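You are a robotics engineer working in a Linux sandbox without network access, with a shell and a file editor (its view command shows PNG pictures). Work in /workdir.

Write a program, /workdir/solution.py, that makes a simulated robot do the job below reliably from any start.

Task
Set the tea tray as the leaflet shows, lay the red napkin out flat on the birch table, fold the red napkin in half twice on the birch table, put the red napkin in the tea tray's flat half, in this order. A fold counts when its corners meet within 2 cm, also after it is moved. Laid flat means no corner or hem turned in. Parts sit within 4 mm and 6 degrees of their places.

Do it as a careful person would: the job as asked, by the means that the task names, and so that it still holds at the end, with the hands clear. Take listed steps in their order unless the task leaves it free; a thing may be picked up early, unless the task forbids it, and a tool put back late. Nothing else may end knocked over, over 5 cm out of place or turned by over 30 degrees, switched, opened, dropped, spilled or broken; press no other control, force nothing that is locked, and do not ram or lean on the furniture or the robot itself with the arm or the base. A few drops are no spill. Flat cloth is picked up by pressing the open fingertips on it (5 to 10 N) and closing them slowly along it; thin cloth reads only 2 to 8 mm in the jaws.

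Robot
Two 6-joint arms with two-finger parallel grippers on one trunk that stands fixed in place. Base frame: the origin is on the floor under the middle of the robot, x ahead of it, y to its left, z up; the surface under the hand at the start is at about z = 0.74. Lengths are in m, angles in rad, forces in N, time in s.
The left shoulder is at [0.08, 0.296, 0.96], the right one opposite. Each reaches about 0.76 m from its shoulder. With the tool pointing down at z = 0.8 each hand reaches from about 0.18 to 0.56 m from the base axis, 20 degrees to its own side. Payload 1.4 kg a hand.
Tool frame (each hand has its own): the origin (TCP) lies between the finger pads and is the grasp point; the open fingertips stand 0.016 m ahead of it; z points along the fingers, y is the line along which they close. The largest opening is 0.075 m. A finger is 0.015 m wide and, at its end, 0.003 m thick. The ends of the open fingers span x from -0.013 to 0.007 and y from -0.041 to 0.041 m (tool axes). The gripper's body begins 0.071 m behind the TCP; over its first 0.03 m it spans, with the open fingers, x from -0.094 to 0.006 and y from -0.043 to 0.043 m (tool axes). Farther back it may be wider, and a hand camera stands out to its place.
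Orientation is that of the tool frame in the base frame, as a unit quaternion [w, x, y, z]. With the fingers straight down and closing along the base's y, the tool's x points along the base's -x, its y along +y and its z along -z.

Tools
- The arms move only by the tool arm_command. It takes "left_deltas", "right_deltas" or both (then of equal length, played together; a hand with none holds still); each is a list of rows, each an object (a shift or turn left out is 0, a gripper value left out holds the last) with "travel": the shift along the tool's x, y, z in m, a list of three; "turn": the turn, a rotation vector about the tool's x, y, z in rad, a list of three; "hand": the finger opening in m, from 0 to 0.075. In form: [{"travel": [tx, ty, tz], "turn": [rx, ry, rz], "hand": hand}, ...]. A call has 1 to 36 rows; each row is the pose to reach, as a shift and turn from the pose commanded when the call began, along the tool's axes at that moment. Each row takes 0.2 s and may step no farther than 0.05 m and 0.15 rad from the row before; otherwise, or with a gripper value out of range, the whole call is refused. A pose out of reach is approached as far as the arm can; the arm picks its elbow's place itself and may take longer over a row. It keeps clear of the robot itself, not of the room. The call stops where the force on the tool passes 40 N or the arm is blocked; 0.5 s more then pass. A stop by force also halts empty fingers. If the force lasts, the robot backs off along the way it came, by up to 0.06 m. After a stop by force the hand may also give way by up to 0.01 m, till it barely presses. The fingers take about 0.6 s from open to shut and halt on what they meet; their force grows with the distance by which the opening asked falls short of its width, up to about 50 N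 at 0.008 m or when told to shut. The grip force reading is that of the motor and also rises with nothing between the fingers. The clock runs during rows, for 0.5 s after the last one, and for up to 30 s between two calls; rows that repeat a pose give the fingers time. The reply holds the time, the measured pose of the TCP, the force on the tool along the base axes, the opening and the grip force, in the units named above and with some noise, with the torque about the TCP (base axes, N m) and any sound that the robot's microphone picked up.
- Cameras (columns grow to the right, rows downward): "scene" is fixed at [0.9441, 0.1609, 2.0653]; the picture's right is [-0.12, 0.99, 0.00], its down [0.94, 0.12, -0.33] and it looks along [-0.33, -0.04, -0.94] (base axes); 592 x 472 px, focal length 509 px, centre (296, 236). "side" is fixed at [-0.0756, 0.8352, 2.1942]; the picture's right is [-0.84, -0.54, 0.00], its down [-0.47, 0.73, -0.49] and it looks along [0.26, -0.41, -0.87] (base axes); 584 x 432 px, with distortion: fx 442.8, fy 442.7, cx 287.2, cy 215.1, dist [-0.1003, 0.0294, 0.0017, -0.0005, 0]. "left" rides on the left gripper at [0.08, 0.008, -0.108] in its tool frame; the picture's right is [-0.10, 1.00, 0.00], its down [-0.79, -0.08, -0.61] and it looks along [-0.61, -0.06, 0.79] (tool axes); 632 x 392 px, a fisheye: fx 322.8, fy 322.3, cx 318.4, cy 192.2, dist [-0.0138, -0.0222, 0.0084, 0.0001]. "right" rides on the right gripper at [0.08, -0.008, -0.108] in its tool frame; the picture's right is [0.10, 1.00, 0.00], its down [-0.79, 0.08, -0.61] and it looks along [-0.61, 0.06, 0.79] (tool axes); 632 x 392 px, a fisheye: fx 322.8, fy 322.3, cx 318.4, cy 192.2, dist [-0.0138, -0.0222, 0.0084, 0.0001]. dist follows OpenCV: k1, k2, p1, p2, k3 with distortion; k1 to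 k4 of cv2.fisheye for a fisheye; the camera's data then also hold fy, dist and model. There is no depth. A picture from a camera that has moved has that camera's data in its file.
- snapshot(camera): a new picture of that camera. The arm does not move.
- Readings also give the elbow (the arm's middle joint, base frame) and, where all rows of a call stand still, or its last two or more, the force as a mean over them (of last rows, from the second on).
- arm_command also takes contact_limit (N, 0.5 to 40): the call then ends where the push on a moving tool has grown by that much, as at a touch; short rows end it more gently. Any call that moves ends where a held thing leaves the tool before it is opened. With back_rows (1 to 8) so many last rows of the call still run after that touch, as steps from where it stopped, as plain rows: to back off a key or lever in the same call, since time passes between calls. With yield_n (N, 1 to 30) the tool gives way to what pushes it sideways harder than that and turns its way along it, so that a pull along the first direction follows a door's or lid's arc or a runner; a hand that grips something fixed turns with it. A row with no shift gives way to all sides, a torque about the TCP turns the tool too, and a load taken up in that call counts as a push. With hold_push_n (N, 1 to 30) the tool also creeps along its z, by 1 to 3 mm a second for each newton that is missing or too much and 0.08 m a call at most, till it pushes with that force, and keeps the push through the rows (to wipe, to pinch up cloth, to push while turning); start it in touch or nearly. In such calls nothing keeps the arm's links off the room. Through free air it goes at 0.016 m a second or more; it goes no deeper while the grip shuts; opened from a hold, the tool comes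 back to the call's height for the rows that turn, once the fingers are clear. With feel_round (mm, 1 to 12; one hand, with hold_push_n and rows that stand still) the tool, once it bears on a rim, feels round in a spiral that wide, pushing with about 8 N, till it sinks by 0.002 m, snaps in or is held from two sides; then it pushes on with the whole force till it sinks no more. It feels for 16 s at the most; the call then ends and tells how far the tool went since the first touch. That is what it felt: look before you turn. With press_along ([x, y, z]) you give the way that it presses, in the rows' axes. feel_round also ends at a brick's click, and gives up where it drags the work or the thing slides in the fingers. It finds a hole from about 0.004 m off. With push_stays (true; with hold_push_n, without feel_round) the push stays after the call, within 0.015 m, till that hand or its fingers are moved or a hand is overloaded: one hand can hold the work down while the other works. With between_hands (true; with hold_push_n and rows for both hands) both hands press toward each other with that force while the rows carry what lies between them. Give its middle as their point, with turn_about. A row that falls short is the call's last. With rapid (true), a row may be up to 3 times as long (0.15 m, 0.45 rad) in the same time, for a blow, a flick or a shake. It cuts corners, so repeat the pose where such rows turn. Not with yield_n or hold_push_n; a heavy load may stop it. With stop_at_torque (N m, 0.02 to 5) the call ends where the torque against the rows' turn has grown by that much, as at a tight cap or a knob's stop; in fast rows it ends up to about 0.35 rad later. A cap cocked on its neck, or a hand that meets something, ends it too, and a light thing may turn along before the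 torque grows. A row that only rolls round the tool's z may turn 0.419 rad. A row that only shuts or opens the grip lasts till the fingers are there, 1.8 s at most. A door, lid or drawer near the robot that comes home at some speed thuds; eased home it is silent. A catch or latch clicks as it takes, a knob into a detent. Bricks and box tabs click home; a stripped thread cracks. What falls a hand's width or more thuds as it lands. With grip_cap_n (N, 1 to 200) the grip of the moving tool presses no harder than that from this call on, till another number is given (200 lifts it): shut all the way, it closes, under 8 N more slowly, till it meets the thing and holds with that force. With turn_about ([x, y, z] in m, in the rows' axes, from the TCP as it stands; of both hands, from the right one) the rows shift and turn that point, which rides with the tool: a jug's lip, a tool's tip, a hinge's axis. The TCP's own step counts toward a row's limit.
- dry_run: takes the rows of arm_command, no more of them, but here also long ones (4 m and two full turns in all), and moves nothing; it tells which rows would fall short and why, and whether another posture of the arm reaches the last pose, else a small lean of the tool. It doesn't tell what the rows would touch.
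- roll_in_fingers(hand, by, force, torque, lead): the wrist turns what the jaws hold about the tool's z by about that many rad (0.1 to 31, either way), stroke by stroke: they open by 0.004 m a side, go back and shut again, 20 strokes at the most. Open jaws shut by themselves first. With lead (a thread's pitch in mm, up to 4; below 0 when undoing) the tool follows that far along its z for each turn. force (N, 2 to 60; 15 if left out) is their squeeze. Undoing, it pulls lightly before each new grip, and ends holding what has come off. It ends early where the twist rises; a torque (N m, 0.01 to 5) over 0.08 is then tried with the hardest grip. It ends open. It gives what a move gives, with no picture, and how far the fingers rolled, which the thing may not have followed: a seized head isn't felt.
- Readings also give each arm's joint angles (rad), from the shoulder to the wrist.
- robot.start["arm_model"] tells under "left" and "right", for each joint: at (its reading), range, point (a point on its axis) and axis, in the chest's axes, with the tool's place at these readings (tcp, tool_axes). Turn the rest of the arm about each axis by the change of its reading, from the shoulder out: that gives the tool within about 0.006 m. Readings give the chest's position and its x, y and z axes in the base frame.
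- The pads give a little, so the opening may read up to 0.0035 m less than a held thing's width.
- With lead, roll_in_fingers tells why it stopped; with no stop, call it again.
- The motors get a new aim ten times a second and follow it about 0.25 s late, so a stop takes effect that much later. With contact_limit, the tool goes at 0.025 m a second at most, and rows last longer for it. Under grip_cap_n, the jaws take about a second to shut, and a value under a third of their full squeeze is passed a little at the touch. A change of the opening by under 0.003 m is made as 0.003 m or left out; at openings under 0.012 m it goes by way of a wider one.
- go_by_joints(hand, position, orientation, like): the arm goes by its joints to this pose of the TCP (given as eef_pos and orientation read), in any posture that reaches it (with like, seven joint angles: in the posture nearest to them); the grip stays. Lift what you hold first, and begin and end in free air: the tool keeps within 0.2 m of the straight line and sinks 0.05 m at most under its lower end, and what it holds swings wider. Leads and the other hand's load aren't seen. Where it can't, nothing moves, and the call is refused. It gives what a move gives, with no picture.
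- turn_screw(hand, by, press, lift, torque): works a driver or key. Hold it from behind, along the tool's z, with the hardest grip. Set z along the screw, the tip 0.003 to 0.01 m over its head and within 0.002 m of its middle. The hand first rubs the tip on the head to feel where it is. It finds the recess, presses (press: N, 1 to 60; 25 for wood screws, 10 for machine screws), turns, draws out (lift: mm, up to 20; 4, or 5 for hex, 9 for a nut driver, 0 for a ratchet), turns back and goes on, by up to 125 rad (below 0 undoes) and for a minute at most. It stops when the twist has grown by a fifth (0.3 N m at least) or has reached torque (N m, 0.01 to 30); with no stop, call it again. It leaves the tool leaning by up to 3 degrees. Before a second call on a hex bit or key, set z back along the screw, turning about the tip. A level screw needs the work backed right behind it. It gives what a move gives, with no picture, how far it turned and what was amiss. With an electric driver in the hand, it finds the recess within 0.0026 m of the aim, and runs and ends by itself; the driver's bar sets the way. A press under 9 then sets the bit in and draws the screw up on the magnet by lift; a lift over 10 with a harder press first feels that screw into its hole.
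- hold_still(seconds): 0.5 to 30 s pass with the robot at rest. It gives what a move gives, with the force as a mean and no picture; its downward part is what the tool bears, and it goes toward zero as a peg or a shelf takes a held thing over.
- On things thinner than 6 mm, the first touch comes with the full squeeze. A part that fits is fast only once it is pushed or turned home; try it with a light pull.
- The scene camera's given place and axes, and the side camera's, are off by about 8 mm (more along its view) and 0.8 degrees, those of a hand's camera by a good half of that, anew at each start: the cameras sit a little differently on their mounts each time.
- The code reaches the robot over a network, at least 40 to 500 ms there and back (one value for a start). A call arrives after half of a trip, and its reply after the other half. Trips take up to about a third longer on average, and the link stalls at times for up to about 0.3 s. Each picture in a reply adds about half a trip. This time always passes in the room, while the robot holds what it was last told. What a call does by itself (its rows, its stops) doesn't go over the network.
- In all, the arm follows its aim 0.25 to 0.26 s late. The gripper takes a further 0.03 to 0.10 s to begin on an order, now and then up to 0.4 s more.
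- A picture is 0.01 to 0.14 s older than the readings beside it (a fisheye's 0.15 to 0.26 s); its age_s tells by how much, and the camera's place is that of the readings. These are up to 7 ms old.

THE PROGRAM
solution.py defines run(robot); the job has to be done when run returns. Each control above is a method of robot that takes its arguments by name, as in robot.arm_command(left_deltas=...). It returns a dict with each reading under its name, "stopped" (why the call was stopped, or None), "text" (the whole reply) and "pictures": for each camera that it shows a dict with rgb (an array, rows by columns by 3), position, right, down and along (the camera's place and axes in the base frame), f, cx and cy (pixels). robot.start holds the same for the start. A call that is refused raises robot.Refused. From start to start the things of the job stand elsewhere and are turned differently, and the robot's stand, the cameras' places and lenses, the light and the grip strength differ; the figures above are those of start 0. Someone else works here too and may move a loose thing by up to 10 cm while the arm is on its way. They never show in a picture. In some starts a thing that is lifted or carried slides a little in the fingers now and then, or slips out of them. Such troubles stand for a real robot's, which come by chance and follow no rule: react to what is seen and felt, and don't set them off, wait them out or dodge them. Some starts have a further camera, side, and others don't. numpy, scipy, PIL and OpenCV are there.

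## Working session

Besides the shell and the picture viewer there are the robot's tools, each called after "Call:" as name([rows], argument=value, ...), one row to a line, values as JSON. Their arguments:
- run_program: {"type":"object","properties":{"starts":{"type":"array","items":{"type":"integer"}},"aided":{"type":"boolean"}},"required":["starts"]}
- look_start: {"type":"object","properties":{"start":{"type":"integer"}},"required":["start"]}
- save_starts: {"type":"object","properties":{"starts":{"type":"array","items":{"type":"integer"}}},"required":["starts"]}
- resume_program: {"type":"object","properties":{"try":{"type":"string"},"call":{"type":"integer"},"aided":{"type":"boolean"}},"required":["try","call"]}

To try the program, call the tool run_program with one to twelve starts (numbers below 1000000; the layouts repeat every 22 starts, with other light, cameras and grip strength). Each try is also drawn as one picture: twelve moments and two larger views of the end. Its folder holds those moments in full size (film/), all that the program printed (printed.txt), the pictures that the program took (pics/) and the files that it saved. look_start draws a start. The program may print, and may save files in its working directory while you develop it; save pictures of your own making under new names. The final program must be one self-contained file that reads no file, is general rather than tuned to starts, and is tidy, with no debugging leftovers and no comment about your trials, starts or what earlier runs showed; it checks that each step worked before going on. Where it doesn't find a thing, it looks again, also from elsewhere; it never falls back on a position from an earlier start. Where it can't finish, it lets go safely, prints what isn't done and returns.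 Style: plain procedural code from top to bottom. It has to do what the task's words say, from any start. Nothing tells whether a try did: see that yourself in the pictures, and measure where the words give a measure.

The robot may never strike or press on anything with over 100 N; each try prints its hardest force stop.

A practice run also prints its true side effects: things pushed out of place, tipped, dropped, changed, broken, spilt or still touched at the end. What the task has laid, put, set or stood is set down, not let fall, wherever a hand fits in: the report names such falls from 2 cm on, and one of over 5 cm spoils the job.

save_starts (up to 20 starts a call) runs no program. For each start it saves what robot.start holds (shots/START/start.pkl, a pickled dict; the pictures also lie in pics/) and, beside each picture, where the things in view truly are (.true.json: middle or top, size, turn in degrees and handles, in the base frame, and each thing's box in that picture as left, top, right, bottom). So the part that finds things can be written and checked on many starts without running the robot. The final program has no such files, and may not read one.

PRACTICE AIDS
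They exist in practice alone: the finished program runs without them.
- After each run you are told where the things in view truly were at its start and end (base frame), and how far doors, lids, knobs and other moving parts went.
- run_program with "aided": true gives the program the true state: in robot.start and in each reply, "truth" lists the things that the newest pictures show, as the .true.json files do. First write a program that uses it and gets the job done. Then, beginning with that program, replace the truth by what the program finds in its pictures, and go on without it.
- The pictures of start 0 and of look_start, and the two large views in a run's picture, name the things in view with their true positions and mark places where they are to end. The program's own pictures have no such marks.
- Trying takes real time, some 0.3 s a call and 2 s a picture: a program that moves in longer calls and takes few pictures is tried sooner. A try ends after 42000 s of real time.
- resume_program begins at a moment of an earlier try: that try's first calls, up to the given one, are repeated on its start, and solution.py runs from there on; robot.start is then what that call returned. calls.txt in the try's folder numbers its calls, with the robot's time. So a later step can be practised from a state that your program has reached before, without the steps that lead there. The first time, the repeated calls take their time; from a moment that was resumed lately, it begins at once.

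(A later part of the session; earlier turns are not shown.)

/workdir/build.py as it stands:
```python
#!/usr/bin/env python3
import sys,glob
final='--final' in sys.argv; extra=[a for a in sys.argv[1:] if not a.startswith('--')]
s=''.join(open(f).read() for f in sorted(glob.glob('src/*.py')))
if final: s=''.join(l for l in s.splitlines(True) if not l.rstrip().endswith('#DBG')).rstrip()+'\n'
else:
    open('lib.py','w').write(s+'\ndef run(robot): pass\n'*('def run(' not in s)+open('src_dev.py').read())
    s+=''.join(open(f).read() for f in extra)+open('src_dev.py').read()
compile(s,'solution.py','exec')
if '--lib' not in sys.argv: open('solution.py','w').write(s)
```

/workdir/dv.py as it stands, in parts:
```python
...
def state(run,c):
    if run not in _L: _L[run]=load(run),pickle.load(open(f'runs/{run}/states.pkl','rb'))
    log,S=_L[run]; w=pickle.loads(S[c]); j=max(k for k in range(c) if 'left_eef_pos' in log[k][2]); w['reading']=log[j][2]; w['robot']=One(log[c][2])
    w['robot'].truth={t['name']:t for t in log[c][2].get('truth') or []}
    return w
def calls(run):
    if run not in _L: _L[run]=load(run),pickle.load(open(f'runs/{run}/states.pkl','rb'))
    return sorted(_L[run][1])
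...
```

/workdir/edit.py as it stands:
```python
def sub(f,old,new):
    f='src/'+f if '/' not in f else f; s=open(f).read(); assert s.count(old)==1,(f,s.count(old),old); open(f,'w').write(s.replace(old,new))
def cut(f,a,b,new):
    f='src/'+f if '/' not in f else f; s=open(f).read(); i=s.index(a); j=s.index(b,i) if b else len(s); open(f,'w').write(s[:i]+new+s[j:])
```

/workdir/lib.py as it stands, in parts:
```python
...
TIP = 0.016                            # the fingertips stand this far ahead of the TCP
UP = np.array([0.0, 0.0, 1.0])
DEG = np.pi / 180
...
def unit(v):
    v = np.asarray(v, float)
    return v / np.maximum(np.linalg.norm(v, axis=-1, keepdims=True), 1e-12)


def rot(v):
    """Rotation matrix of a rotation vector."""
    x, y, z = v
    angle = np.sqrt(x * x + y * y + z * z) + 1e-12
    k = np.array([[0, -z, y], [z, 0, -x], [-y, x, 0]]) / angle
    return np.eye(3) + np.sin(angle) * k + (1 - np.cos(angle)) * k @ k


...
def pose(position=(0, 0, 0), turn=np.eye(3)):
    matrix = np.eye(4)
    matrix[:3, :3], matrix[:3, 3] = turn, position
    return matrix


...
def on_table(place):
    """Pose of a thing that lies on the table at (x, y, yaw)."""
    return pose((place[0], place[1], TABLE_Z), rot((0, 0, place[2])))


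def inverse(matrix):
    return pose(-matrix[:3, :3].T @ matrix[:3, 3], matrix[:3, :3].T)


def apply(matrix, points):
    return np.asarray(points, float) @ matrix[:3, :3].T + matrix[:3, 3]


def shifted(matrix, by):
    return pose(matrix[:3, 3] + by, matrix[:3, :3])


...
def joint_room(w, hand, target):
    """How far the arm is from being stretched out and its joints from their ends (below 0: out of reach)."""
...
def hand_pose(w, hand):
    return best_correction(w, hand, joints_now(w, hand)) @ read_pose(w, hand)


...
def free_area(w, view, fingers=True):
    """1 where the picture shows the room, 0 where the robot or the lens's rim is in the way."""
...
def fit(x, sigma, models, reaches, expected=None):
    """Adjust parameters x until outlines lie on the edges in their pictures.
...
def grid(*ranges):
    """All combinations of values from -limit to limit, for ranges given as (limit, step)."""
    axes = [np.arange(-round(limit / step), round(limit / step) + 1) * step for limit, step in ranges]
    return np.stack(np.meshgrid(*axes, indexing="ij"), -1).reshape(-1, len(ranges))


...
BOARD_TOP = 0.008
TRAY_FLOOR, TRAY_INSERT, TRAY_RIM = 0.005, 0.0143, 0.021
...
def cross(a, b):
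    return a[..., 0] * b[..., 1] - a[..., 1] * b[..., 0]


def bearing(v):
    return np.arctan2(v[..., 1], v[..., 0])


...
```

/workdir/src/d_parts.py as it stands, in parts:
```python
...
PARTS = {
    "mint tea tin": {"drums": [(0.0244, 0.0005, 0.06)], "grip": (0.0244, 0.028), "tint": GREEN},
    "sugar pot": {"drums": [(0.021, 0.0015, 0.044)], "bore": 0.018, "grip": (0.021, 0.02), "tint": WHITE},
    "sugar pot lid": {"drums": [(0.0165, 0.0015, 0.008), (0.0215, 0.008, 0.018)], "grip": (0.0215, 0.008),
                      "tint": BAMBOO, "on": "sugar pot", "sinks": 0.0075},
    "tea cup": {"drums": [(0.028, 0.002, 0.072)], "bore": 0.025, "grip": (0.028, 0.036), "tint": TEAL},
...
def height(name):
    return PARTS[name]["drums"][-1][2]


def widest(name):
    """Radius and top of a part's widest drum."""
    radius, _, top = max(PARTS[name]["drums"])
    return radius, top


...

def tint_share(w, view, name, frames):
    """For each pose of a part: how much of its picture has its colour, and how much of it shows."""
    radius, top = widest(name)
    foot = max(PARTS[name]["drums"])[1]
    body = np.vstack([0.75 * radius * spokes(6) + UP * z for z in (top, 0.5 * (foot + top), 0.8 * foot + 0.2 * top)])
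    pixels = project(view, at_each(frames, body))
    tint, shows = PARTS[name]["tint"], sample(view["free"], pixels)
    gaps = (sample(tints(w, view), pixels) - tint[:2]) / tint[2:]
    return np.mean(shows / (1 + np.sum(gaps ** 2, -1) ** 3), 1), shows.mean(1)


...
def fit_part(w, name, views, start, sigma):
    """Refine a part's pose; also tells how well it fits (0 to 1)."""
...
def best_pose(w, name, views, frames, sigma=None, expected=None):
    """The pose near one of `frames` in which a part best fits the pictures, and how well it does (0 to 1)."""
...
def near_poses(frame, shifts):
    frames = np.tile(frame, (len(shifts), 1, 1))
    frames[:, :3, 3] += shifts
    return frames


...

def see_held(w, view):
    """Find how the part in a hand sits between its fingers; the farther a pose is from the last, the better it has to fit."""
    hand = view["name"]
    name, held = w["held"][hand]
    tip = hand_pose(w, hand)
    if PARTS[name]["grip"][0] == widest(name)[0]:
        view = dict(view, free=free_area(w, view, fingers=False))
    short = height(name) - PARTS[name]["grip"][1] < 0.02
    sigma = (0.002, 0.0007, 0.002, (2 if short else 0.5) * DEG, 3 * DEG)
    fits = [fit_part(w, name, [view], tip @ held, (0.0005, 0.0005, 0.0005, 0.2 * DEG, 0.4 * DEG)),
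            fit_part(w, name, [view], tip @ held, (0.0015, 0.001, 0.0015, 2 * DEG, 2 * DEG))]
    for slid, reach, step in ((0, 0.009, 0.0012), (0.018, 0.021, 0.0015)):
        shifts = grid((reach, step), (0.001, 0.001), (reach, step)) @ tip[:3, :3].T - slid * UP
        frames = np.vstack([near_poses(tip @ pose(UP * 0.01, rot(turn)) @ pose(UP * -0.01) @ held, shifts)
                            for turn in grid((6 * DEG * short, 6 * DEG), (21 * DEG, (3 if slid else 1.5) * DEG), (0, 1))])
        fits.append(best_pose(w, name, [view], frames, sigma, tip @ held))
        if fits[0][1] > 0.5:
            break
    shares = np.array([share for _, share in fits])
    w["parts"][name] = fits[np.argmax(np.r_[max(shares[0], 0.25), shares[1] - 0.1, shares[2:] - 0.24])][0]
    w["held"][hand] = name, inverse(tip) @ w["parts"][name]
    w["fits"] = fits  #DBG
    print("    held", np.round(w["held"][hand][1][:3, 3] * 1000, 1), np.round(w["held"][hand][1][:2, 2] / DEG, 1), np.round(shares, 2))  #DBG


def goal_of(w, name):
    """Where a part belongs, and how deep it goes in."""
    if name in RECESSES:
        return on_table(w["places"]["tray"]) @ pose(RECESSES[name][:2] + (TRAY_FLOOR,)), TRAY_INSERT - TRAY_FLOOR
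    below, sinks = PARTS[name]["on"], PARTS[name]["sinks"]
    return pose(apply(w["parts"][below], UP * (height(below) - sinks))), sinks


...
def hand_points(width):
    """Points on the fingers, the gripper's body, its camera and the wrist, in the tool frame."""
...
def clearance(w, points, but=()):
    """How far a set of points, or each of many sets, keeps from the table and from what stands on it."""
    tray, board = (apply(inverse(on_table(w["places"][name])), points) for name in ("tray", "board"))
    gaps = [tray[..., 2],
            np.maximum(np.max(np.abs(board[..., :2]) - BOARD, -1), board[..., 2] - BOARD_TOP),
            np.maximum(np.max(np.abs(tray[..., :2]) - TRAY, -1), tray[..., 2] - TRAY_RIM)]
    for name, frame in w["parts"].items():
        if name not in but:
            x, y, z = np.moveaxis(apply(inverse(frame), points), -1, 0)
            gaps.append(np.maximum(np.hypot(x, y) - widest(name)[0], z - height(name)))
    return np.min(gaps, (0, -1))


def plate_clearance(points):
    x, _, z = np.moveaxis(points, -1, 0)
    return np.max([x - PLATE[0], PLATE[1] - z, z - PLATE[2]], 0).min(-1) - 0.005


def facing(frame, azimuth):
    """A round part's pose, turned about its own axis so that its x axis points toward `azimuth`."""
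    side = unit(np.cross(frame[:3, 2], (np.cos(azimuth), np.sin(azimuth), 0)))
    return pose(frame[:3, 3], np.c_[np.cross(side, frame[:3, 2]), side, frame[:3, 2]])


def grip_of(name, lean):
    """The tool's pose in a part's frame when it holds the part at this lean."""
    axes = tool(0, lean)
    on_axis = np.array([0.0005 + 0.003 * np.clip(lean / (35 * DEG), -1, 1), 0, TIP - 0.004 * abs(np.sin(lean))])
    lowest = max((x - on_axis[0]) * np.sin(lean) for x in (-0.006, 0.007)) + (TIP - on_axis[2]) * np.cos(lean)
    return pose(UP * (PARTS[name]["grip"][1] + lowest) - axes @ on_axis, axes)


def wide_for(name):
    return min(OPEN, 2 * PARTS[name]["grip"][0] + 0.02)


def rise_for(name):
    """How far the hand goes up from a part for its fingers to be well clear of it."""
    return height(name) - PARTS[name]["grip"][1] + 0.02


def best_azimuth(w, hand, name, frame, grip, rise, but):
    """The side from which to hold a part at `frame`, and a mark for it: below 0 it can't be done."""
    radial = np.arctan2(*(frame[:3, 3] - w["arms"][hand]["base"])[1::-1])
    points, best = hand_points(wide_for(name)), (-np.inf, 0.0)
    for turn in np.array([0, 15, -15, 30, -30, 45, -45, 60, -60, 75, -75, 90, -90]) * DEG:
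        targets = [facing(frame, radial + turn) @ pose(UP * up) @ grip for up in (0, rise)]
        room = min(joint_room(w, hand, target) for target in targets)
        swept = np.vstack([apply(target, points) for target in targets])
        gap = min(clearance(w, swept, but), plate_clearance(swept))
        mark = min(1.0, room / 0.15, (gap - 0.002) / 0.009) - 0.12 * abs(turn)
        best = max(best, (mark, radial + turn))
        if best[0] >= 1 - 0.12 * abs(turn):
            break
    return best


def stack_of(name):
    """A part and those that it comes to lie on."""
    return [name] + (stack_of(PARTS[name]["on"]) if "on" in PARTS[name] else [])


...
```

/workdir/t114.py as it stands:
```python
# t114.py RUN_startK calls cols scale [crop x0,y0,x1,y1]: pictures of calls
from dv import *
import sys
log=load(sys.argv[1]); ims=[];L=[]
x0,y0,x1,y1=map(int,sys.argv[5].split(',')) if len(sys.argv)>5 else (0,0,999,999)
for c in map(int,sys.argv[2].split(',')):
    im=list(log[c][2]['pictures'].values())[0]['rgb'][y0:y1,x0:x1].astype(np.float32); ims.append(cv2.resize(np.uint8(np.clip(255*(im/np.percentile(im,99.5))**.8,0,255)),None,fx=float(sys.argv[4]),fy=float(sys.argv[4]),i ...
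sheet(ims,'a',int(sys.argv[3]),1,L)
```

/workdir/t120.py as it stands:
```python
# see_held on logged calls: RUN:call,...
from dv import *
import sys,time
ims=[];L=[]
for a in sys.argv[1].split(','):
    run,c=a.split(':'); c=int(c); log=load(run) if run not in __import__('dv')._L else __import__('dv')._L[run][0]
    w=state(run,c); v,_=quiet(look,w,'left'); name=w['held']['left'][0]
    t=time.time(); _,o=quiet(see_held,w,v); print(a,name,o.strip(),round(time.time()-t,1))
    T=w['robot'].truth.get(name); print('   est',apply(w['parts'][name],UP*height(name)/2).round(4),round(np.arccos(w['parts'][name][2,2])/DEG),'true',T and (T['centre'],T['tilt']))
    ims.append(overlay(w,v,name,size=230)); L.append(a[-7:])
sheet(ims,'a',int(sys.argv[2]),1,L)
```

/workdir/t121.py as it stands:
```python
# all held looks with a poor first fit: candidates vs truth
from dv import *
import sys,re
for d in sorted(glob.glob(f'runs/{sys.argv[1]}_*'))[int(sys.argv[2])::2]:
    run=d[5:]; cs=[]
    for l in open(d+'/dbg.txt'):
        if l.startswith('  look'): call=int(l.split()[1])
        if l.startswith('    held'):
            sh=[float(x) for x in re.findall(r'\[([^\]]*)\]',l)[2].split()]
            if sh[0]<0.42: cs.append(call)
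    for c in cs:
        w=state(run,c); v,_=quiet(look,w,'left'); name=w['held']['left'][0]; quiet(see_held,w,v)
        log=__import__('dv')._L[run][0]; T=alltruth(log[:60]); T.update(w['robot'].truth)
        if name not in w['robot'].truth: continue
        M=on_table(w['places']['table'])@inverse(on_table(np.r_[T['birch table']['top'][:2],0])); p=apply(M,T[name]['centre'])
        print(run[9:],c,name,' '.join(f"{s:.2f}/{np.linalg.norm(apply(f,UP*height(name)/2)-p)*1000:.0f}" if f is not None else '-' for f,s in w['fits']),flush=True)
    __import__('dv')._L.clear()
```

```bash
cd /workdir && sed -i "s/ims.append(overlay(w,v,name,size=230))/ims.append(overlay(w,v,name,w['fits'][-1][0] if len(sys.argv)>3 else None,size=230)); print('   tool',(inverse(hand_pose(w,'left'))@w['fits'][-1][0])[:3,2:].T.round(3).tolist(), opening(w,'left'))/" t120.py && python3 t120.py 123_start341:94,123_start341:98,123_start364:110,123_start364:130,123_start364:335,123_start364:342,123_start364:362,123_start360:127 4 1
```

```text
123_start341:94 sugar pot held [ 7.6  0.  36.5] [-14.8  -0. ] [0.12 0.14 0.26 0.41] 1.1
   est [0.3752 0.1383 0.7884] 26 true ([0.367, 0.142, 0.772], 15)
   tool [[0.089, -0.001, -0.996], [0.021, -0.005, 0.072]] 0.0406
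123_start341:98 sugar pot held [ 7.6  0.1 36.5] [-14.8   0. ] [0.14 0.16 0.3  0.43] 1.1
   est [0.4126 0.1382 0.7963] 2 true ([0.396, 0.142, 0.781], 10)
   tool [[-0.406, 0.0, -0.914], [0.02, -0.001, 0.052]] 0.0406
123_start364:110 sugar pot held [10.1 -0.5 36.2] [-19.6  -0. ] [0.16 0.19 0.38 0.29] 1.0
   est [0.307  0.1547 0.7857] 20 true ([0.318, 0.157, 0.77], 14)
   tool [[-0.346, 0.002, -0.938], [-0.001, -0.005, 0.073]] 0.041
123_start364:130 sugar pot held [-3.2 -0.1 67.3] [-10.7  -0. ] [0.21 0.19 0.38 0.52] 0.8
   est [0.631  0.3575 0.7638] 9 true ([0.616, 0.351, 0.775], 6)
   tool [[-0.187, -0.0, -0.982], [-0.003, -0.0, 0.067]] 0.0408
123_start364:335 tea cup held [12.  -2.4 89.8] [-3.2 -0.1] [0.14 0.17 0.27 0.6 ] 1.1
   est [0.5073 0.4067 0.7788] 11 true ([0.505, 0.408, 0.784], 7)
   tool [[-0.057, -0.003, -0.998], [0.012, -0.002, 0.09]] 0.0532
123_start364:342 tea cup held [11.4 -1.4 51.4] [-15.   -0.2] [0.2  0.23 0.33 0.46] 1.1
   est [0.5322 0.309  0.8103] 2 true ([0.531, 0.31, 0.778], 5)
   tool [[-0.287, -0.004, -0.958], [0.03, -0.0, 0.08]] 0.053
123_start364:362 tea cup held [11.6 -2.1 51.6] [-15.   -0.3] [0.18 0.18 0.29 0.46] 1.1
   est [0.5513 0.0524 0.8061] 0 true ([0.529, 0.057, 0.778], 4)
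   tool [[-0.158, -0.003, -0.987], [0.024, -0.001, 0.074]] 0.0517
123_start360:127 sugar pot held [ 9.2  1.4 35.2] [-23.6   0.1] [0.12 0.26 0.62 0.35] 1.1
   est [0.3142 0.1181 0.7873] 16 true ([0.314, 0.12, 0.787], 16)
   tool [[-0.379, 0.007, -0.926], [-0.001, -0.002, 0.047]] 0.0413
```

View /workdir/v/a.png

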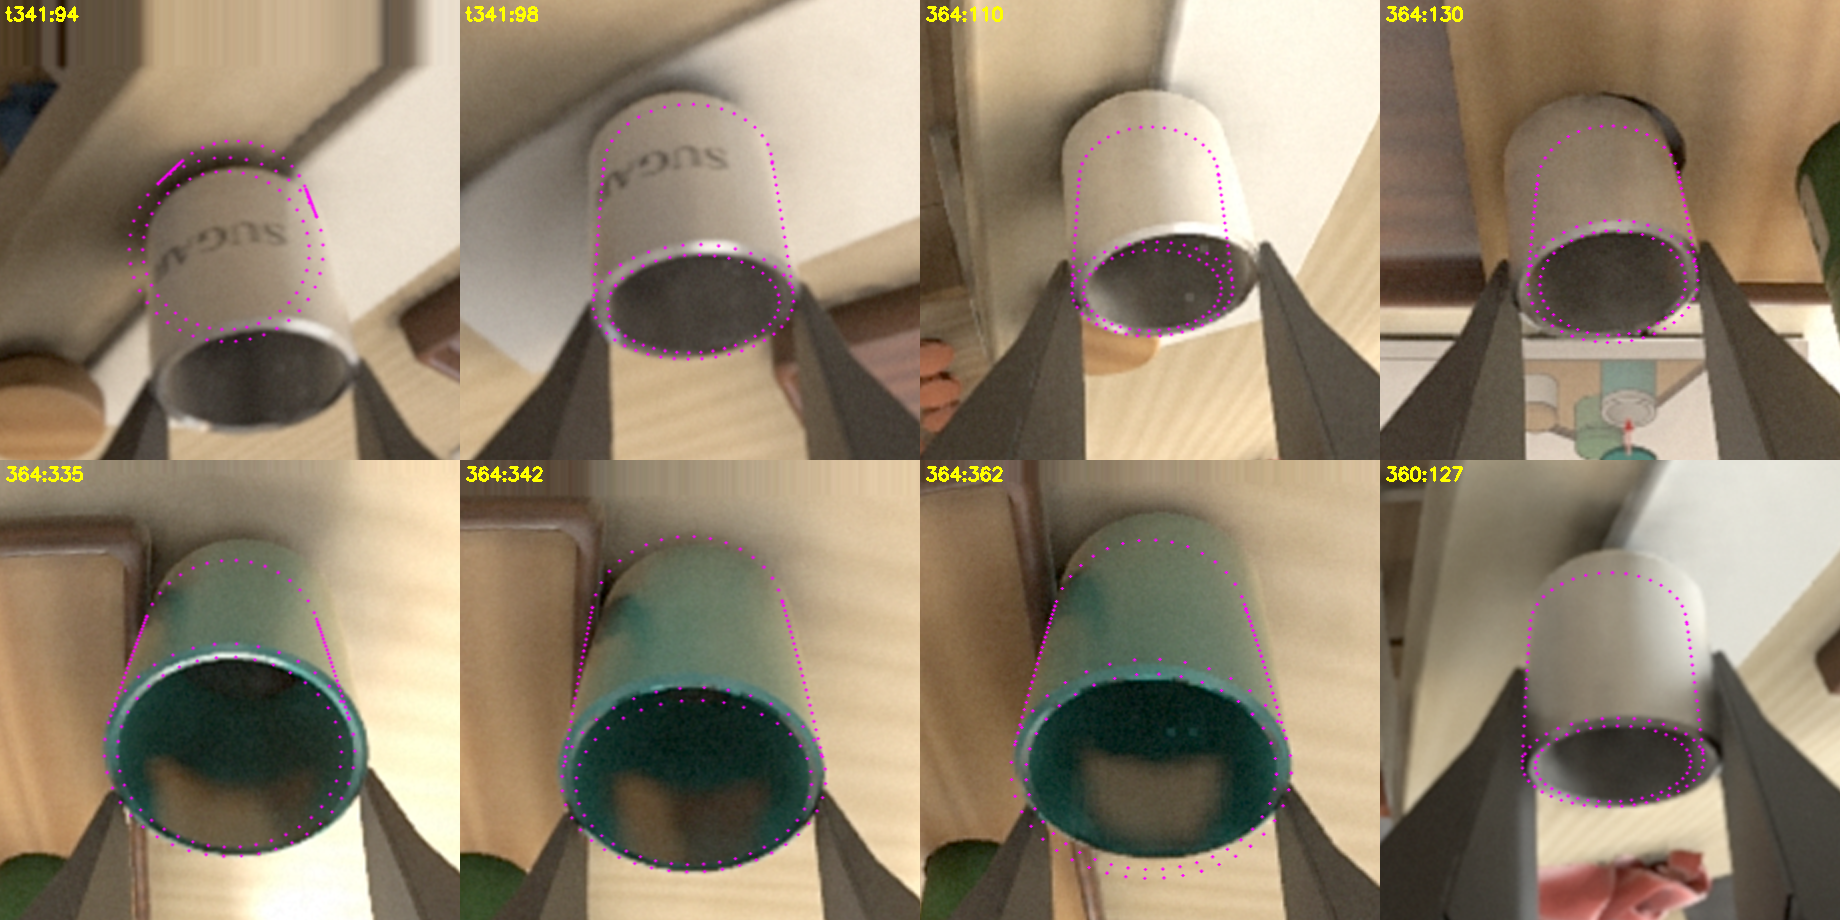

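```bash
cd /workdir && python3 - <<'E'
from edit import *
cut('d_parts.py','def see_held(w, view):','def goal_of(w, name):','''def slid_poses(name, held):
    """All poses in the tool frame that a part can slide to from `held` without leaving the fingers."""
    levels = np.arange(PARTS[name]["grip"][1], height(name) + 0.001, 0.0015)
    shifts = grid((0.0105, 0.0015), (0.001, 0.001), (0, 1)) + (0, 0, TIP)
    return np.vstack([near_poses(pose(turn=rot(turn) @ held[:3, :3]) @ pose(-level * UP), shifts)
                      for turn in grid((6 * DEG, 3 * DEG), (24 * DEG, 3 * DEG), (0, 1)) for level in levels])


def see_held(w, view):
    """Find how the part in a hand sits between its fingers; the farther a pose is from the last, the better it has to fit."""
    hand = view["name"]
    name, held = w["held"][hand]
    tip = hand_pose(w, hand)
    if PARTS[name]["grip"][0] == widest(name)[0]:
        view = dict(view, free=free_area(w, view, fingers=False))
    short = height(name) - PARTS[name]["grip"][1] < 0.02
    shifts = grid((0.009, 0.0012), (0.001, 0.001), (0.009, 0.0012))
    frames = np.vstack([near_poses(pose(UP * 0.01, rot(turn)) @ pose(UP * -0.01) @ held, shifts)
                        for turn in grid((6 * DEG * short, 6 * DEG), (21 * DEG, 1.5 * DEG), (0, 1))])
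    fits = [fit_part(w, name, [view], tip @ held, (0.0005, 0.0005, 0.0005, 0.2 * DEG, 0.4 * DEG)),
            fit_part(w, name, [view], tip @ held, (0.0015, 0.001, 0.0015, 2 * DEG, 2 * DEG)),
            best_pose(w, name, [view], tip @ frames, (0.002, 0.0007, 0.002, (2 if short else 0.5) * DEG, 3 * DEG), tip @ held)]
    if max(share for _, share in fits) < 0.55:
        fits.append(best_pose(w, name, [view], tip @ slid_poses(name, held), (0.002, 0.001, 0.002, 2 * DEG, 3 * DEG)))
    shares = np.array([share for _, share in fits])
    w["parts"][name] = fits[np.argmax(np.r_[max(shares[0], 0.25), shares[1] - 0.1, shares[2:] - 0.24])][0]
    w["held"][hand] = name, inverse(tip) @ w["parts"][name]
    w["fits"] = fits  #DBG
    print("    held", np.round(w["held"][hand][1][:3, 3] * 1000, 1), np.round(w["held"][hand][1][:2, 2] / DEG, 1), np.round(shares, 2))  #DBG


''')
E
./build.py --lib >/dev/null
(python3 t121.py 123 0 > /tmp/o0 & python3 t121.py 123 1 > /tmp/o1; wait); cat /tmp/o0 /tmp/o1 | awk 'gsub(/\//,"/")==4'
```

```text
341 94 sugar pot 0.12/17 0.14/17 0.26/6 0.57/2
341 98 sugar pot 0.14/18 0.16/18 0.30/11 0.62/1
341 107 sugar pot 0.16/16 0.20/16 0.40/4 0.63/2
341 116 sugar pot 0.19/16 0.20/16 0.40/3 0.64/1
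341 220 sugar pot lid 0.41/7 0.55/7 0.53/7 0.52/7
341 238 sugar pot lid 0.28/5 0.41/4 0.43/5 0.39/6
341 243 sugar pot lid 0.38/4 0.43/4 0.47/5 0.38/4
341 246 sugar pot lid 0.40/4 0.43/5 0.38/9 0.45/5
364 110 sugar pot 0.16/18 0.19/18 0.38/6 0.80/5
364 114 sugar pot 0.16/16 0.14/16 0.39/5 0.74/4
364 118 sugar pot 0.15/15 0.18/15 0.35/4 0.82/3
364 122 sugar pot 0.25/15 0.20/15 0.38/5 0.77/4
364 130 sugar pot 0.21/15 0.19/15 0.38/6 0.76/4
364 134 sugar pot 0.22/13 0.28/13 0.41/3 0.47/7
364 335 tea cup 0.14/34 0.17/33 0.27/25 0.83/3
364 342 tea cup 0.20/33 0.23/33 0.33/27 0.66/4
364 350 tea cup 0.20/34 0.21/33 0.29/27 0.80/12
364 354 tea cup 0.16/30 0.16/30 0.31/25 0.51/3
364 362 tea cup 0.18/39 0.18/39 0.29/43 0.46/17
364 367 tea cup 0.14/38 0.21/37 0.33/39 0.49/15
364 375 tea cup 0.17/34 0.18/34 0.33/40 0.56/3
364 383 tea cup 0.14/37 0.16/37 0.27/45 0.53/8
364 392 tea cup 0.17/38 0.16/38 0.32/37 0.44/10
```

```bash
cd /workdir && sed -n '/== tea infuser/,$p' runs/123_start349/dbg.txt | cut -c1-150 | head -30; sed -n '/^def calibration_poses/,/^def /p;/^def park/,/^def /p' src/c_room.py; sed -n 1,25p src/c_room.py
```

```text
== tea infuser 412.5
  plan tea infuser [1. 1.] [15. 40.]
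  look 264 [  0.84 232.     0.61  43.  ] [-1.   0.8  0.2  6.8 -1.1  0.2  1.6  0.3  1.3 -0.1 -0.2]
    loose [0.3381 0.5313 0.777 ] 0.3 0.68 ([0.347, 0.53, 0.775], 0)
  plan tea infuser [1. 1.] [15. 40.]
    sunk [-0.  -1.9 -1.8]
  look 269 [  0.86 225.     0.62  40.  ] [ 0.3  0.2  0.5  7.1  1.9 -3.6  0.8  0.1  0.2 -0.  -0. ]
    loose [0.3387 0.5319 0.7762] 0.2 0.7 ([0.347, 0.53, 0.775], 0)
    sunk [0.9 0.4 0.4]
  look 273 [  0.89 207.     0.66  39.  ] [-0.1 -0.2  0.6  9.8  3.6 -5.9  0.4  0.1  0.7 -0.  -0. ]
    loose [0.3387 0.5317 0.7762] 0.2 0.67 ([0.347, 0.53, 0.775], 0)
    sunk [ 2.3 -1.4  0.9]
  gripped 0.0568 ([0.349, 0.527, 0.775], 0)
  look 281 [  0.86 222.     0.67  43.  ] [-1.3 -0.9  0.5  9.3  1.7 -5.   0.1  0.   1.1  0.  -0.1]
    held [11.4 -0.6 51. ] [-14.9  -0.1] [0.62 0.65 0.67]
  !! 282 448.1 ['stopped in row 6 (left hand): the held thing left the tool; the commanded pose is now the measured one']
== tea infuser 456.6
  look 294 [  0.81 109.     0.62  87.  ] [ 0.5 -0.2 -1.6 -3.   3.1 -4.7 -0.9 -0.5 -0.7 -0.  -0.1]
  look 298 [  0.82  61.     0.88 144.  ] [ 0.3 -0.7  0.2 -1.4 -1.6 -0.9 -1.1  0.1  0.6 -0.1  0.2]
  look 302 [  0.87 384.     0.71  96.  ] [-0.1 -0.4 -0.2 -2.3  0.4  2.3 -0.   0.6 -1.3 -0.2  0.1]
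  look 306 [  0.8  282.     0.78  45.  ] [ 0.1  0.8 -1.1  3.7 -3.9 -3.6 -0.2  0.2  0.2 -0.4 -0.2]
  look 310 [  0.78 256.     0.57  29.  ] [ 0.3  0.6  0.   1.5  0.3 -2.5 -0.  -0.2 -0.9 -0.5 -0. ]
== tea infuser 487.7
  look 316 [  0.83 107.     0.64  90.  ] [ 1.4 -0.5 -0.6 -2.1  0.8 -5.2  0.2 -0.5  1.  -0.  -0.2]
  look 320 [  0.88  70.     0.88 144.  ] [ 0.1 -0.7  0.6 -0.9 -2.6 -0.7 -0.5  0.1  0.9 -0.1  0.2]
  look 324 [  0.89 380.     0.69  95.  ] [-0.  -1.   0.6 -3.9  1.   0.4  0.1  0.2 -1.2  0.1 -0.1]
  look 328 [  0.82 284.     0.77  46.  ] [ 0.3  0.1 -1.   2.4 -3.5 -3.7  0.3  0.3 -0.2  0.  -0.1]
  look 332 [  0.8  265.     0.55  29.  ] [ 0.4  0.6 -0.2  1.3  2.8 -3.4 -0.1 -0.2 -1.1 -0.2  0.1]
== tea infuser 523.8
  look 338 [  0.83 106.     0.65  91.  ] [ 1.5 -0.2 -0.7 -1.8  1.1 -4.8  0.3 -0.5  1.6 -0.  -0.1]
def park(w, hands=HANDS):
    """Take hands up and out to their own sides."""
    rests = {hand: pose((0.22, side * 0.46, 1.0), tool(side * 45 * DEG, 0)) for hand, side in zip(HANDS, (1, -1))}
    return go_high(w, {hand: rests[hand] for hand in hands}, OPEN, 0.92)


def calibration_poses(w):
def calibration_poses(w):
    board, tray, table = (w["places"][name] for name in ("board", "tray", "table"))
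    near, right = table[0] - TABLE[0], table[1] - TABLE[1]
    looks = {"left": [(board[0] - 0.065, board[1] + 0.17, 0.96, 15, -10), (board[0] - 0.065, board[1], 0.97, 0, -10),
                      (board[0] - 0.065, board[1] - 0.19, 0.96, -15, -10), (near + 0.15, board[1] - 0.25, 0.92, -60, 15),
                      (tray[0] - 0.08, tray[1] - 0.06, 0.9, 30, 10), (tray[0] - 0.02, tray[1] + 0.12, 0.88, 15, 30),
                      (tray[0] - 0.08, tray[1] + 0.22, 0.92, -35, 10)],
             "right": [(near + 0.1, board[1] - 0.35, 0.95, 60, 0), (near + 0.2, board[1] - 0.36, 0.89, 70, 25),
                       (near + 0.1, board[1] - 0.42, 0.92, 15, -10), (near + 0.04, right + 0.16, 0.95, -40, -15),
                       (near + 0.2, right + 0.25, 0.9, 80, 15), (near + 0.03, right + 0.25, 0.98, 30, -10)]}
    return {hand: [reachable_look(w, hand, look[:3], look[3] * DEG, look[4] * DEG) for look in looks[hand]]
            for hand in HANDS}


def calibrate(w):

# ---------------------------------------------------------------- table, drying board and tray

TABLE = np.array([0.4, 0.6])             # half sizes
BOARD = np.array([0.039, 0.2495])
TRAY = np.array([0.1094, 0.1854])
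BOARD_TOP = 0.008
TRAY_FLOOR, TRAY_INSERT, TRAY_RIM = 0.005, 0.0143, 0.021
TRAY_INSIDE = np.array([0.104, 0.1798])
INSERT_EDGE = 0.0266                       # the flat half lies to the right of this line
RECESSES = {"mint tea tin": (0.0525, 0.1408, 0.0254), "sugar pot": (0.0524, 0.0613, 0.0224),
            "tea cup": (-0.0521, 0.1048, 0.0294)}
FURNITURE = ("table", "board", "tray")


def box_outline(half, height, eye, step, counts, inset):
    """The silhouette of a flat box: its foot on the sides that face the eye, its top on the others."""
    edges = []
    for axis in (0, 1):
        for side in (-1, 1):
            outward, along = side * np.eye(3)[axis], np.eye(3)[1 - axis] * (half[1 - axis] - inset)
            middle = outward * half[axis] + UP * (0 if side * eye[axis] > half[axis] else height)
            edges.append(edge(middle - along, middle + along, outward, step, counts[axis]))
    return np.vstack(edges)
```

```bash
cd /workdir && python3 t114.py 123_start349 294,302,306,310 2 1.3
```

```text
(no output)
```

View /workdir/v/a.png

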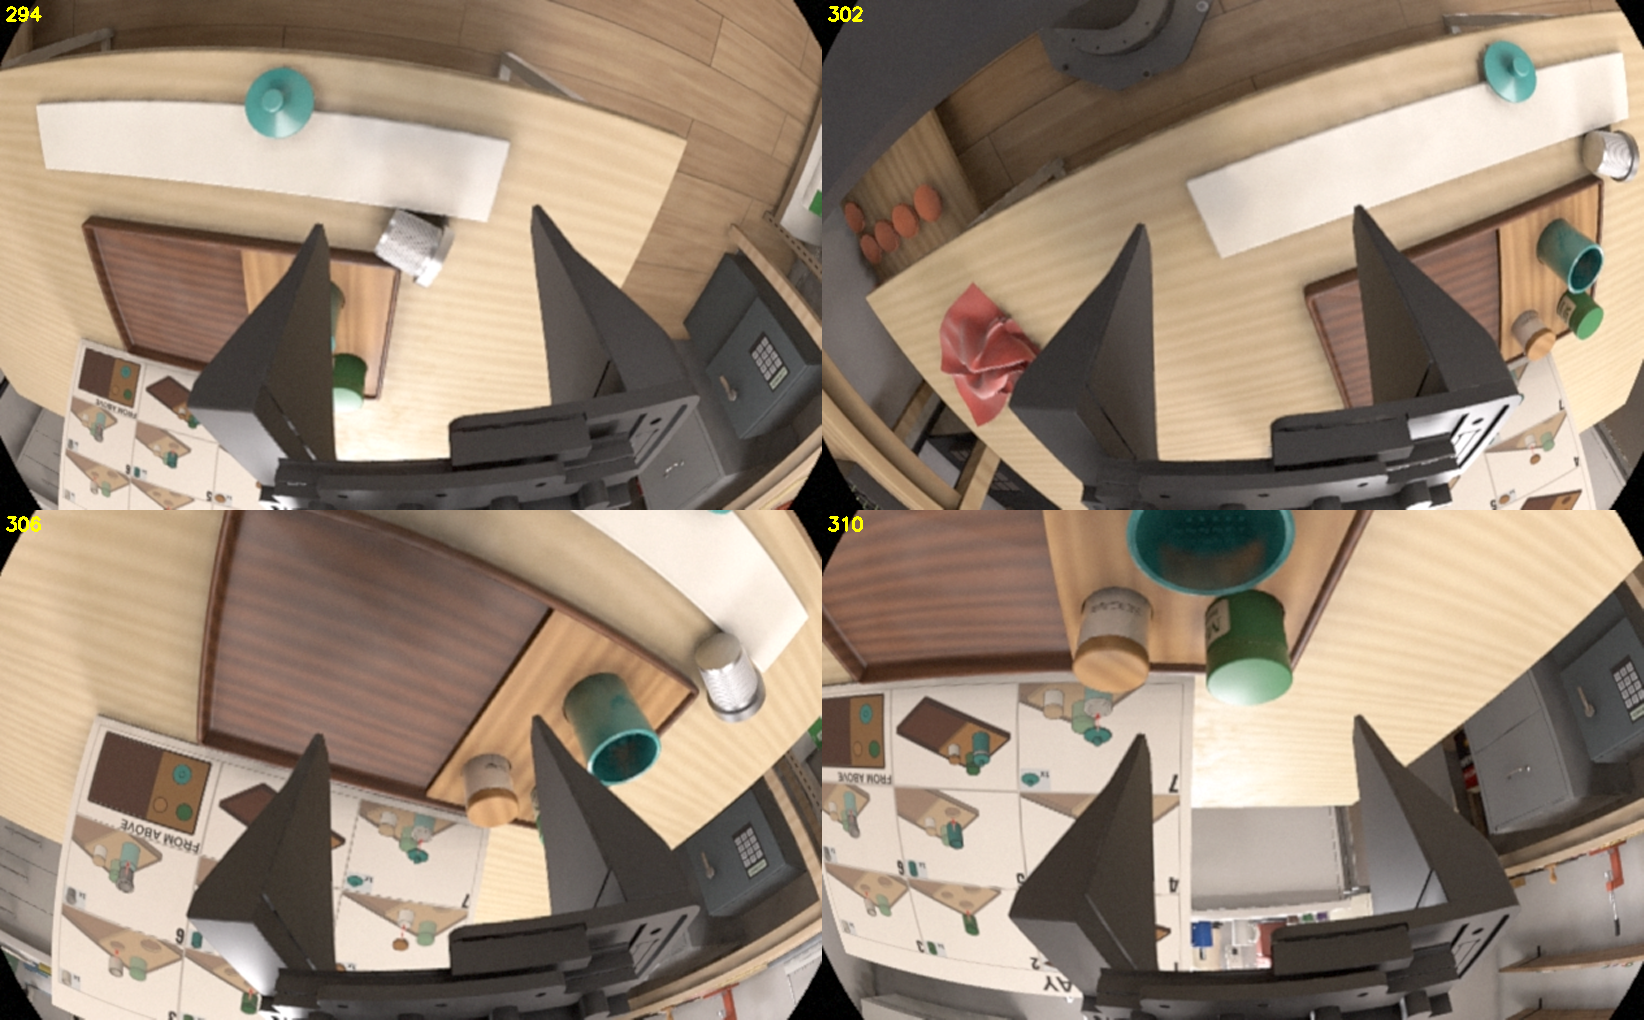

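```bash
cd /workdir && python3 - <<'E'
from edit import *
cut('d_parts.py','def facing(frame, azimuth):','def grip_of(name, lean):','''def facing(frame, azimuth):
    """A round part's pose, turned about its own axis so that, stood up, its x axis would point toward `azimuth`."""
    tilt = np.arccos(np.clip(frame[2, 2], -1, 1)) * unit(np.cross(UP, frame[:3, 2]))
    return pose(frame[:3, 3], rot(tilt) @ rot(azimuth * UP))


''')
sub('d_parts.py','''def tint_share(w, view, name, frames):''','''def lying_poses(name, frames, step=10):
    """The poses in which a part can lie on its side where it could stand in one of these."""
    (foot, _, _), (radius, low, _) = PARTS[name]["drums"][0], max(PARTS[name]["drums"])
    slope, middle = np.arctan2(radius - foot, low), height(name) / 2
    fallen = pose(UP * (foot + middle * slope), rot((0, np.pi / 2 - slope, 0))) @ pose(-UP * middle)
    return np.vstack([frames @ pose(turn=rot(UP * heading * DEG)) @ fallen for heading in range(0, 360, step)])


def is_lying(frame):
    return frame[2, 2] < 0.7


def tint_share(w, view, name, frames):''')
sub('d_parts.py','''np.hypot(x, y) - widest(name)[0], z - height(name)))''','''np.hypot(x, y) - widest(name)[0], np.maximum(z - height(name), -z)))''')
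cut('d_parts.py','def best_azimuth(w, hand, name, frame, grip, rise, but):','def stack_of(name):','''def raised(target, by):
    """A tool pose lifted along the faces of its fingers."""
    return shifted(target, by * unit(UP - target[2, 1] * target[:3, 1]))


def best_azimuth(w, hand, name, frame, grip, rise, but):
    """The side from which to hold a part at `frame`, and a mark for it: below 0 it can't be done."""
    plain, turns = bearing(frame[:3, 3] - w["arms"][hand]["base"]), range(-135, 136, 15)
    if is_lying(frame):
        plain, turns = bearing(frame[:3, 2] * grip[0, 2]), range(-20, 21, 10)
    points, best = hand_points(wide_for(name)), (-np.inf, 0.0)
    for turn in np.array(sorted(turns, key=abs)) * DEG:
        targets = [raised(facing(frame, plain + turn) @ grip, up) for up in (0, rise)]
        room = min(joint_room(w, hand, target) for target in targets)
        swept = np.vstack([apply(target, points) for target in targets])
        gap = min(clearance(w, swept, but), plate_clearance(swept))
        mark = min(1.0, room / 0.15, (gap - 0.002) / 0.009) - 0.12 * abs(turn)
        best = max(best, (mark, plain + turn))
        if best[0] >= 1 - 0.12 * abs(turn):
            break
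    return best


''')
E
grep -n "^def bearing" -A3 src/*.py; grep -n "^def toward" -A3 src/*.py; ./build.py --lib >/dev/null
cat > t122.py <<'E'
from dv import *
import sys
for run in sys.argv[1:]:
    c=calls(run)[0]; w=state(run,c); name='tea infuser'; w['parts']={name:w['parts'][name]}
    print(run,w['places']['table'], w['arms']['left']['range'].round(2).tolist())
    spots={'board':on_table(w['places']['board'])@pose((0,0,BOARD_TOP)),'boardL':on_table(w['places']['board'])@pose((0,.2,BOARD_TOP)),'flat':on_table(w['places']['tray'])@pose((-.04,-.06,TRAY_FLOOR))}
    leans=np.r_[-80:-29:5,30:81:5]
    print(' '*16,' '.join(f'{l:3d}' for l in leans))
    f=lambda m:'  .' if m<.05 else f'{m*10:3.0f}'
    for k,s in spots.items():
        rad=s[:3,3]-w['arms']['left']['base']
        print(f'{k:6s} r={np.hypot(*rad[:2]):.2f} up',' '.join(f(best_azimuth(w,'left',name,s,grip_of(name,l*DEG),rise_for(name),[name])[0]) for l in leans))
        for h,fr in zip(range(0,360,45),lying_poses(name,facing(s,bearing(rad))[None],45)):
            print(f'   top to {h:4d}  ',' '.join(f(best_azimuth(w,'left',name,fr,grip_of(name,l*DEG),rise_for(name),[name])[0]) for l in leans))
E
python3 t122.py 123_start354 123_start359
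```

```text
src/e_cloth.py:47:def bearing(v):
src/e_cloth.py-48-    return np.arctan2(v[..., 1], v[..., 0])
src/e_cloth.py-49-
src/e_cloth.py-50-
src/e_cloth.py:51:def toward(angle):
src/e_cloth.py-52-    return np.stack([np.cos(angle), np.sin(angle)], -1)
src/e_cloth.py-53-
src/e_cloth.py-54-
123_start354 [0.6352 0.1806 0.0183] [[-2.58, 3.02], [-1.54, 2.06], [0.03, 3.05], [-1.54, 1.54], [0.03, 3.11], [-2.06, 2.06]]
                 -80 -75 -70 -65 -60 -55 -50 -45 -40 -35 -30  30  35  40  45  50  55  60  65  70  75  80
board  r=0.26 up   .   .   .   .   .   4   8   9   9   9  10   9   9   9   9   9   9   9   .   .   .   .
   top to    0     .   .   .   .   .   .   .   .   .   .   .   .   .   .   2   8  10  10  10  10  10  10
   top to   45     .   .   .   .   .   .   .   .   .   .   .   .   .   4  10  10  10  10  10  10  10  10
   top to   90    10  10  10  10  10  10  10   9   5   5   .   .   6  10  10  10  10  10  10  10  10  10
   top to  135    10  10  10   7   .   .   .   .   .   .   .   .   .   .   .   .   .   .   3   8   5   2
   top to  180    10   2   .   .   .   .   .   .   .   .   .   .   .   .   .   .   .   .   .   .   .   .
   top to  225    10  10  10  10  10  10  10  10   8   5   5   .   .   .   5   6   8   9   7   4   1   .
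   top to  270    10  10  10  10  10  10  10  10   8   5   4   .   2   9  10  10  10  10  10  10  10  10
   top to  315     .   .   .   .   .   .   .   .   .   .   .   .   .   4  10  10  10  10  10  10  10  10
boardL r=0.35 up   .   .   .   .   .   .   1   8   8   8   9  10  10  10  10  10  10   9   1   .   .   .
   top to    0     .   .   .   .   .   .   .   .   .   .   .   .   .   .   .   .   .   .   9  10  10  10
   top to   45     .   .   .   .   .   .   .   .   .   .   .   .   .   .   2   6  10  10  10  10  10  10
   top to   90    10  10  10  10   7   6   .   .   .   .   .   .   .   .   .   .   .   3   7   8  10  10
   top to  135     6   .   .   .   .   .   .   .   .   .   .   .   .   .   .   .   .   .   .   .   .   .
   top to  180    10  10  10  10   7   3   .   .   .   .   .   .   .   .   .   .   .   .   .   .   .   .
   top to  225    10  10  10  10  10  10  10  10  10  10  10   .   3   4   4   2   .   .   .   .   .   .
   top to  270    10  10  10  10  10  10  10  10  10   9   .   .   .   4  10  10  10  10  10  10  10  10
   top to  315     .   .   .   .   .   .   .   .   .   .   .   .   .   .   .   6  10  10  10  10  10  10
flat   r=0.41 up   .   .   .   .   .   .   .   8   8   8   8  10  10  10  10  10  10   9   .   .   .   .
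   top to    0     .   .   .   .   .   .   .   .   .   .   .   .   .   .   .   .   .   .   .   .   6   7
   top to   45     .   .   .   .   .   .   .   .   .   .   .   .   .   .   .   .   .   .   2   5   6   7
   top to   90     7   6   5   5   4   4   3   3   3   2   .   .   .   .   3   3   4   4   5   5   6   7
   top to  135     7   6   5   5   4   4   3   3   3   2   2   .   .   .   .   .   .   .   .   .   .   .
   top to  180     7   6   5   5   4   4   3   3   3   2   2   .   .   .   .   .   .   .   .   .   .   .
   top to  225     7   6   5   5   4   4   3   3   3   2   2   .   .   .   .   .   .   .   .   .   .   .
   top to  270     7   6   5   5   4   4   3   3   3   2   2   .   .   3   3   3   4   4   5   5   6   7
   top to  315     .   .   .   .   .   .   .   .   .   .   .   .   .   .   .   .   .   .   1   5   6   7
123_start359 [0.7798 0.073  0.0045] [[-2.58, 3.02], [-1.54, 2.06], [0.03, 3.05], [-1.54, 1.54], [0.03, 3.11], [-2.06, 2.06]]
                 -80 -75 -70 -65 -60 -55 -50 -45 -40 -35 -30  30  35  40  45  50  55  60  65  70  75  80
board  r=0.41 up   .   .   .   .   .   4   8   8   8   8   8  10  10  10  10  10  10  10   6   .   .   .
   top to    0     .   .   .   .   .   .   .   .   .   .   .   .   .   .   .   .   .   .   .   4  10  10
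   top to   45     .   .   .   .   .   .   .   .   .   .   .   .   .   .   .   .   6  10  10  10  10  10
   top to   90    10  10  10  10  10  10  10  10  10   9   5   .   6  10  10  10  10  10  10  10  10  10
   top to  135    10  10  10  10  10  10  10  10  10  10  10   .   1   4   3   1   .   .   .   .   .   .
   top to  180    10  10  10  10  10  10  10  10  10  10  10   .   .   .   .   .   .   .   .   .   .   .
   top to  225    10  10  10  10  10  10  10  10  10  10  10   .   1   3   2   .   .   .   .   .   .   .
   top to  270    10  10  10  10  10  10  10  10  10   9   5   .   6  10  10  10  10  10  10  10  10  10
   top to  315     .   .   .   .   .   .   .   .   .   .   .   .   .   .   .   .   6  10  10  10  10  10
boardL r=0.43 up   .   .   .   .   2   8   8   8   8   8   8  10  10  10  10  10  10  10   6   .   .   .
   top to    0     .   .   .   .   .   .   .   .   .   .   .   .   .   .   .   .   .   .   .   .   5  10
   top to   45     .   .   .   .   .   .   .   .   .   .   .   .   .   .   .   .   .   7  10  10  10  10
   top to   90    10  10  10  10  10  10  10  10  10   6   1   4  10  10  10  10  10  10  10  10  10  10
   top to  135    10  10  10  10  10  10  10  10  10  10  10   .   .   3   2   1   .   .   .   .   .   .
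   top to  180    10  10  10  10  10  10  10  10  10  10  10   .   .   .   .   .   .   .   .   .   .   .
   top to  225    10  10  10  10  10  10  10  10  10  10  10   .   .   1   .   .   .   .   .   .   .   .
   top to  270    10  10  10  10  10  10  10  10  10   8   3   .   .   9  10  10  10  10  10  10  10  10
   top to  315     .   .   .   .   .   .   .   .   .   .   .   .   .   .   .   .   1   7  10  10  10  10
flat   r=0.56 up   .   .   .   .   .   .   .   7   7   7   7  10  10  10  10  10  10   9   .   .   .   .
   top to    0     .   .   .   .   .   .   .   .   .   .   .   .   .   .   .   .   .   .   .   .   .   .
   top to   45     .   .   .   .   .   .   .   .   .   .   .   .   .   .   .   .   .   .   .   .   .   .
   top to   90     .   .   .   .   .   .   .   .   .   .   .   .   .   .   .   .   .   .   .   .   .   .
   top to  135     .   .   .   .   4   4   3   3   3   2   2   .   .   .   .   .   .   .   .   .   .   .
   top to  180     .   .   .   5   4   4   3   3   3   2   2   .   .   .   .   .   .   .   .   .   .   .
   top to  225     .   .   .   .   4   4   3   3   3   2   2   .   .   .   .   .   .   .   .   .   .   .
   top to  270     .   .   .   .   .   .   .   .   .   .   .   .   .   .   .   .   .   .   .   .   .   .
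   top to  315     .   .   .   .   .   .   .   .   .   .   .   .   .   .   .   .   .   .   .   .   .   .
```

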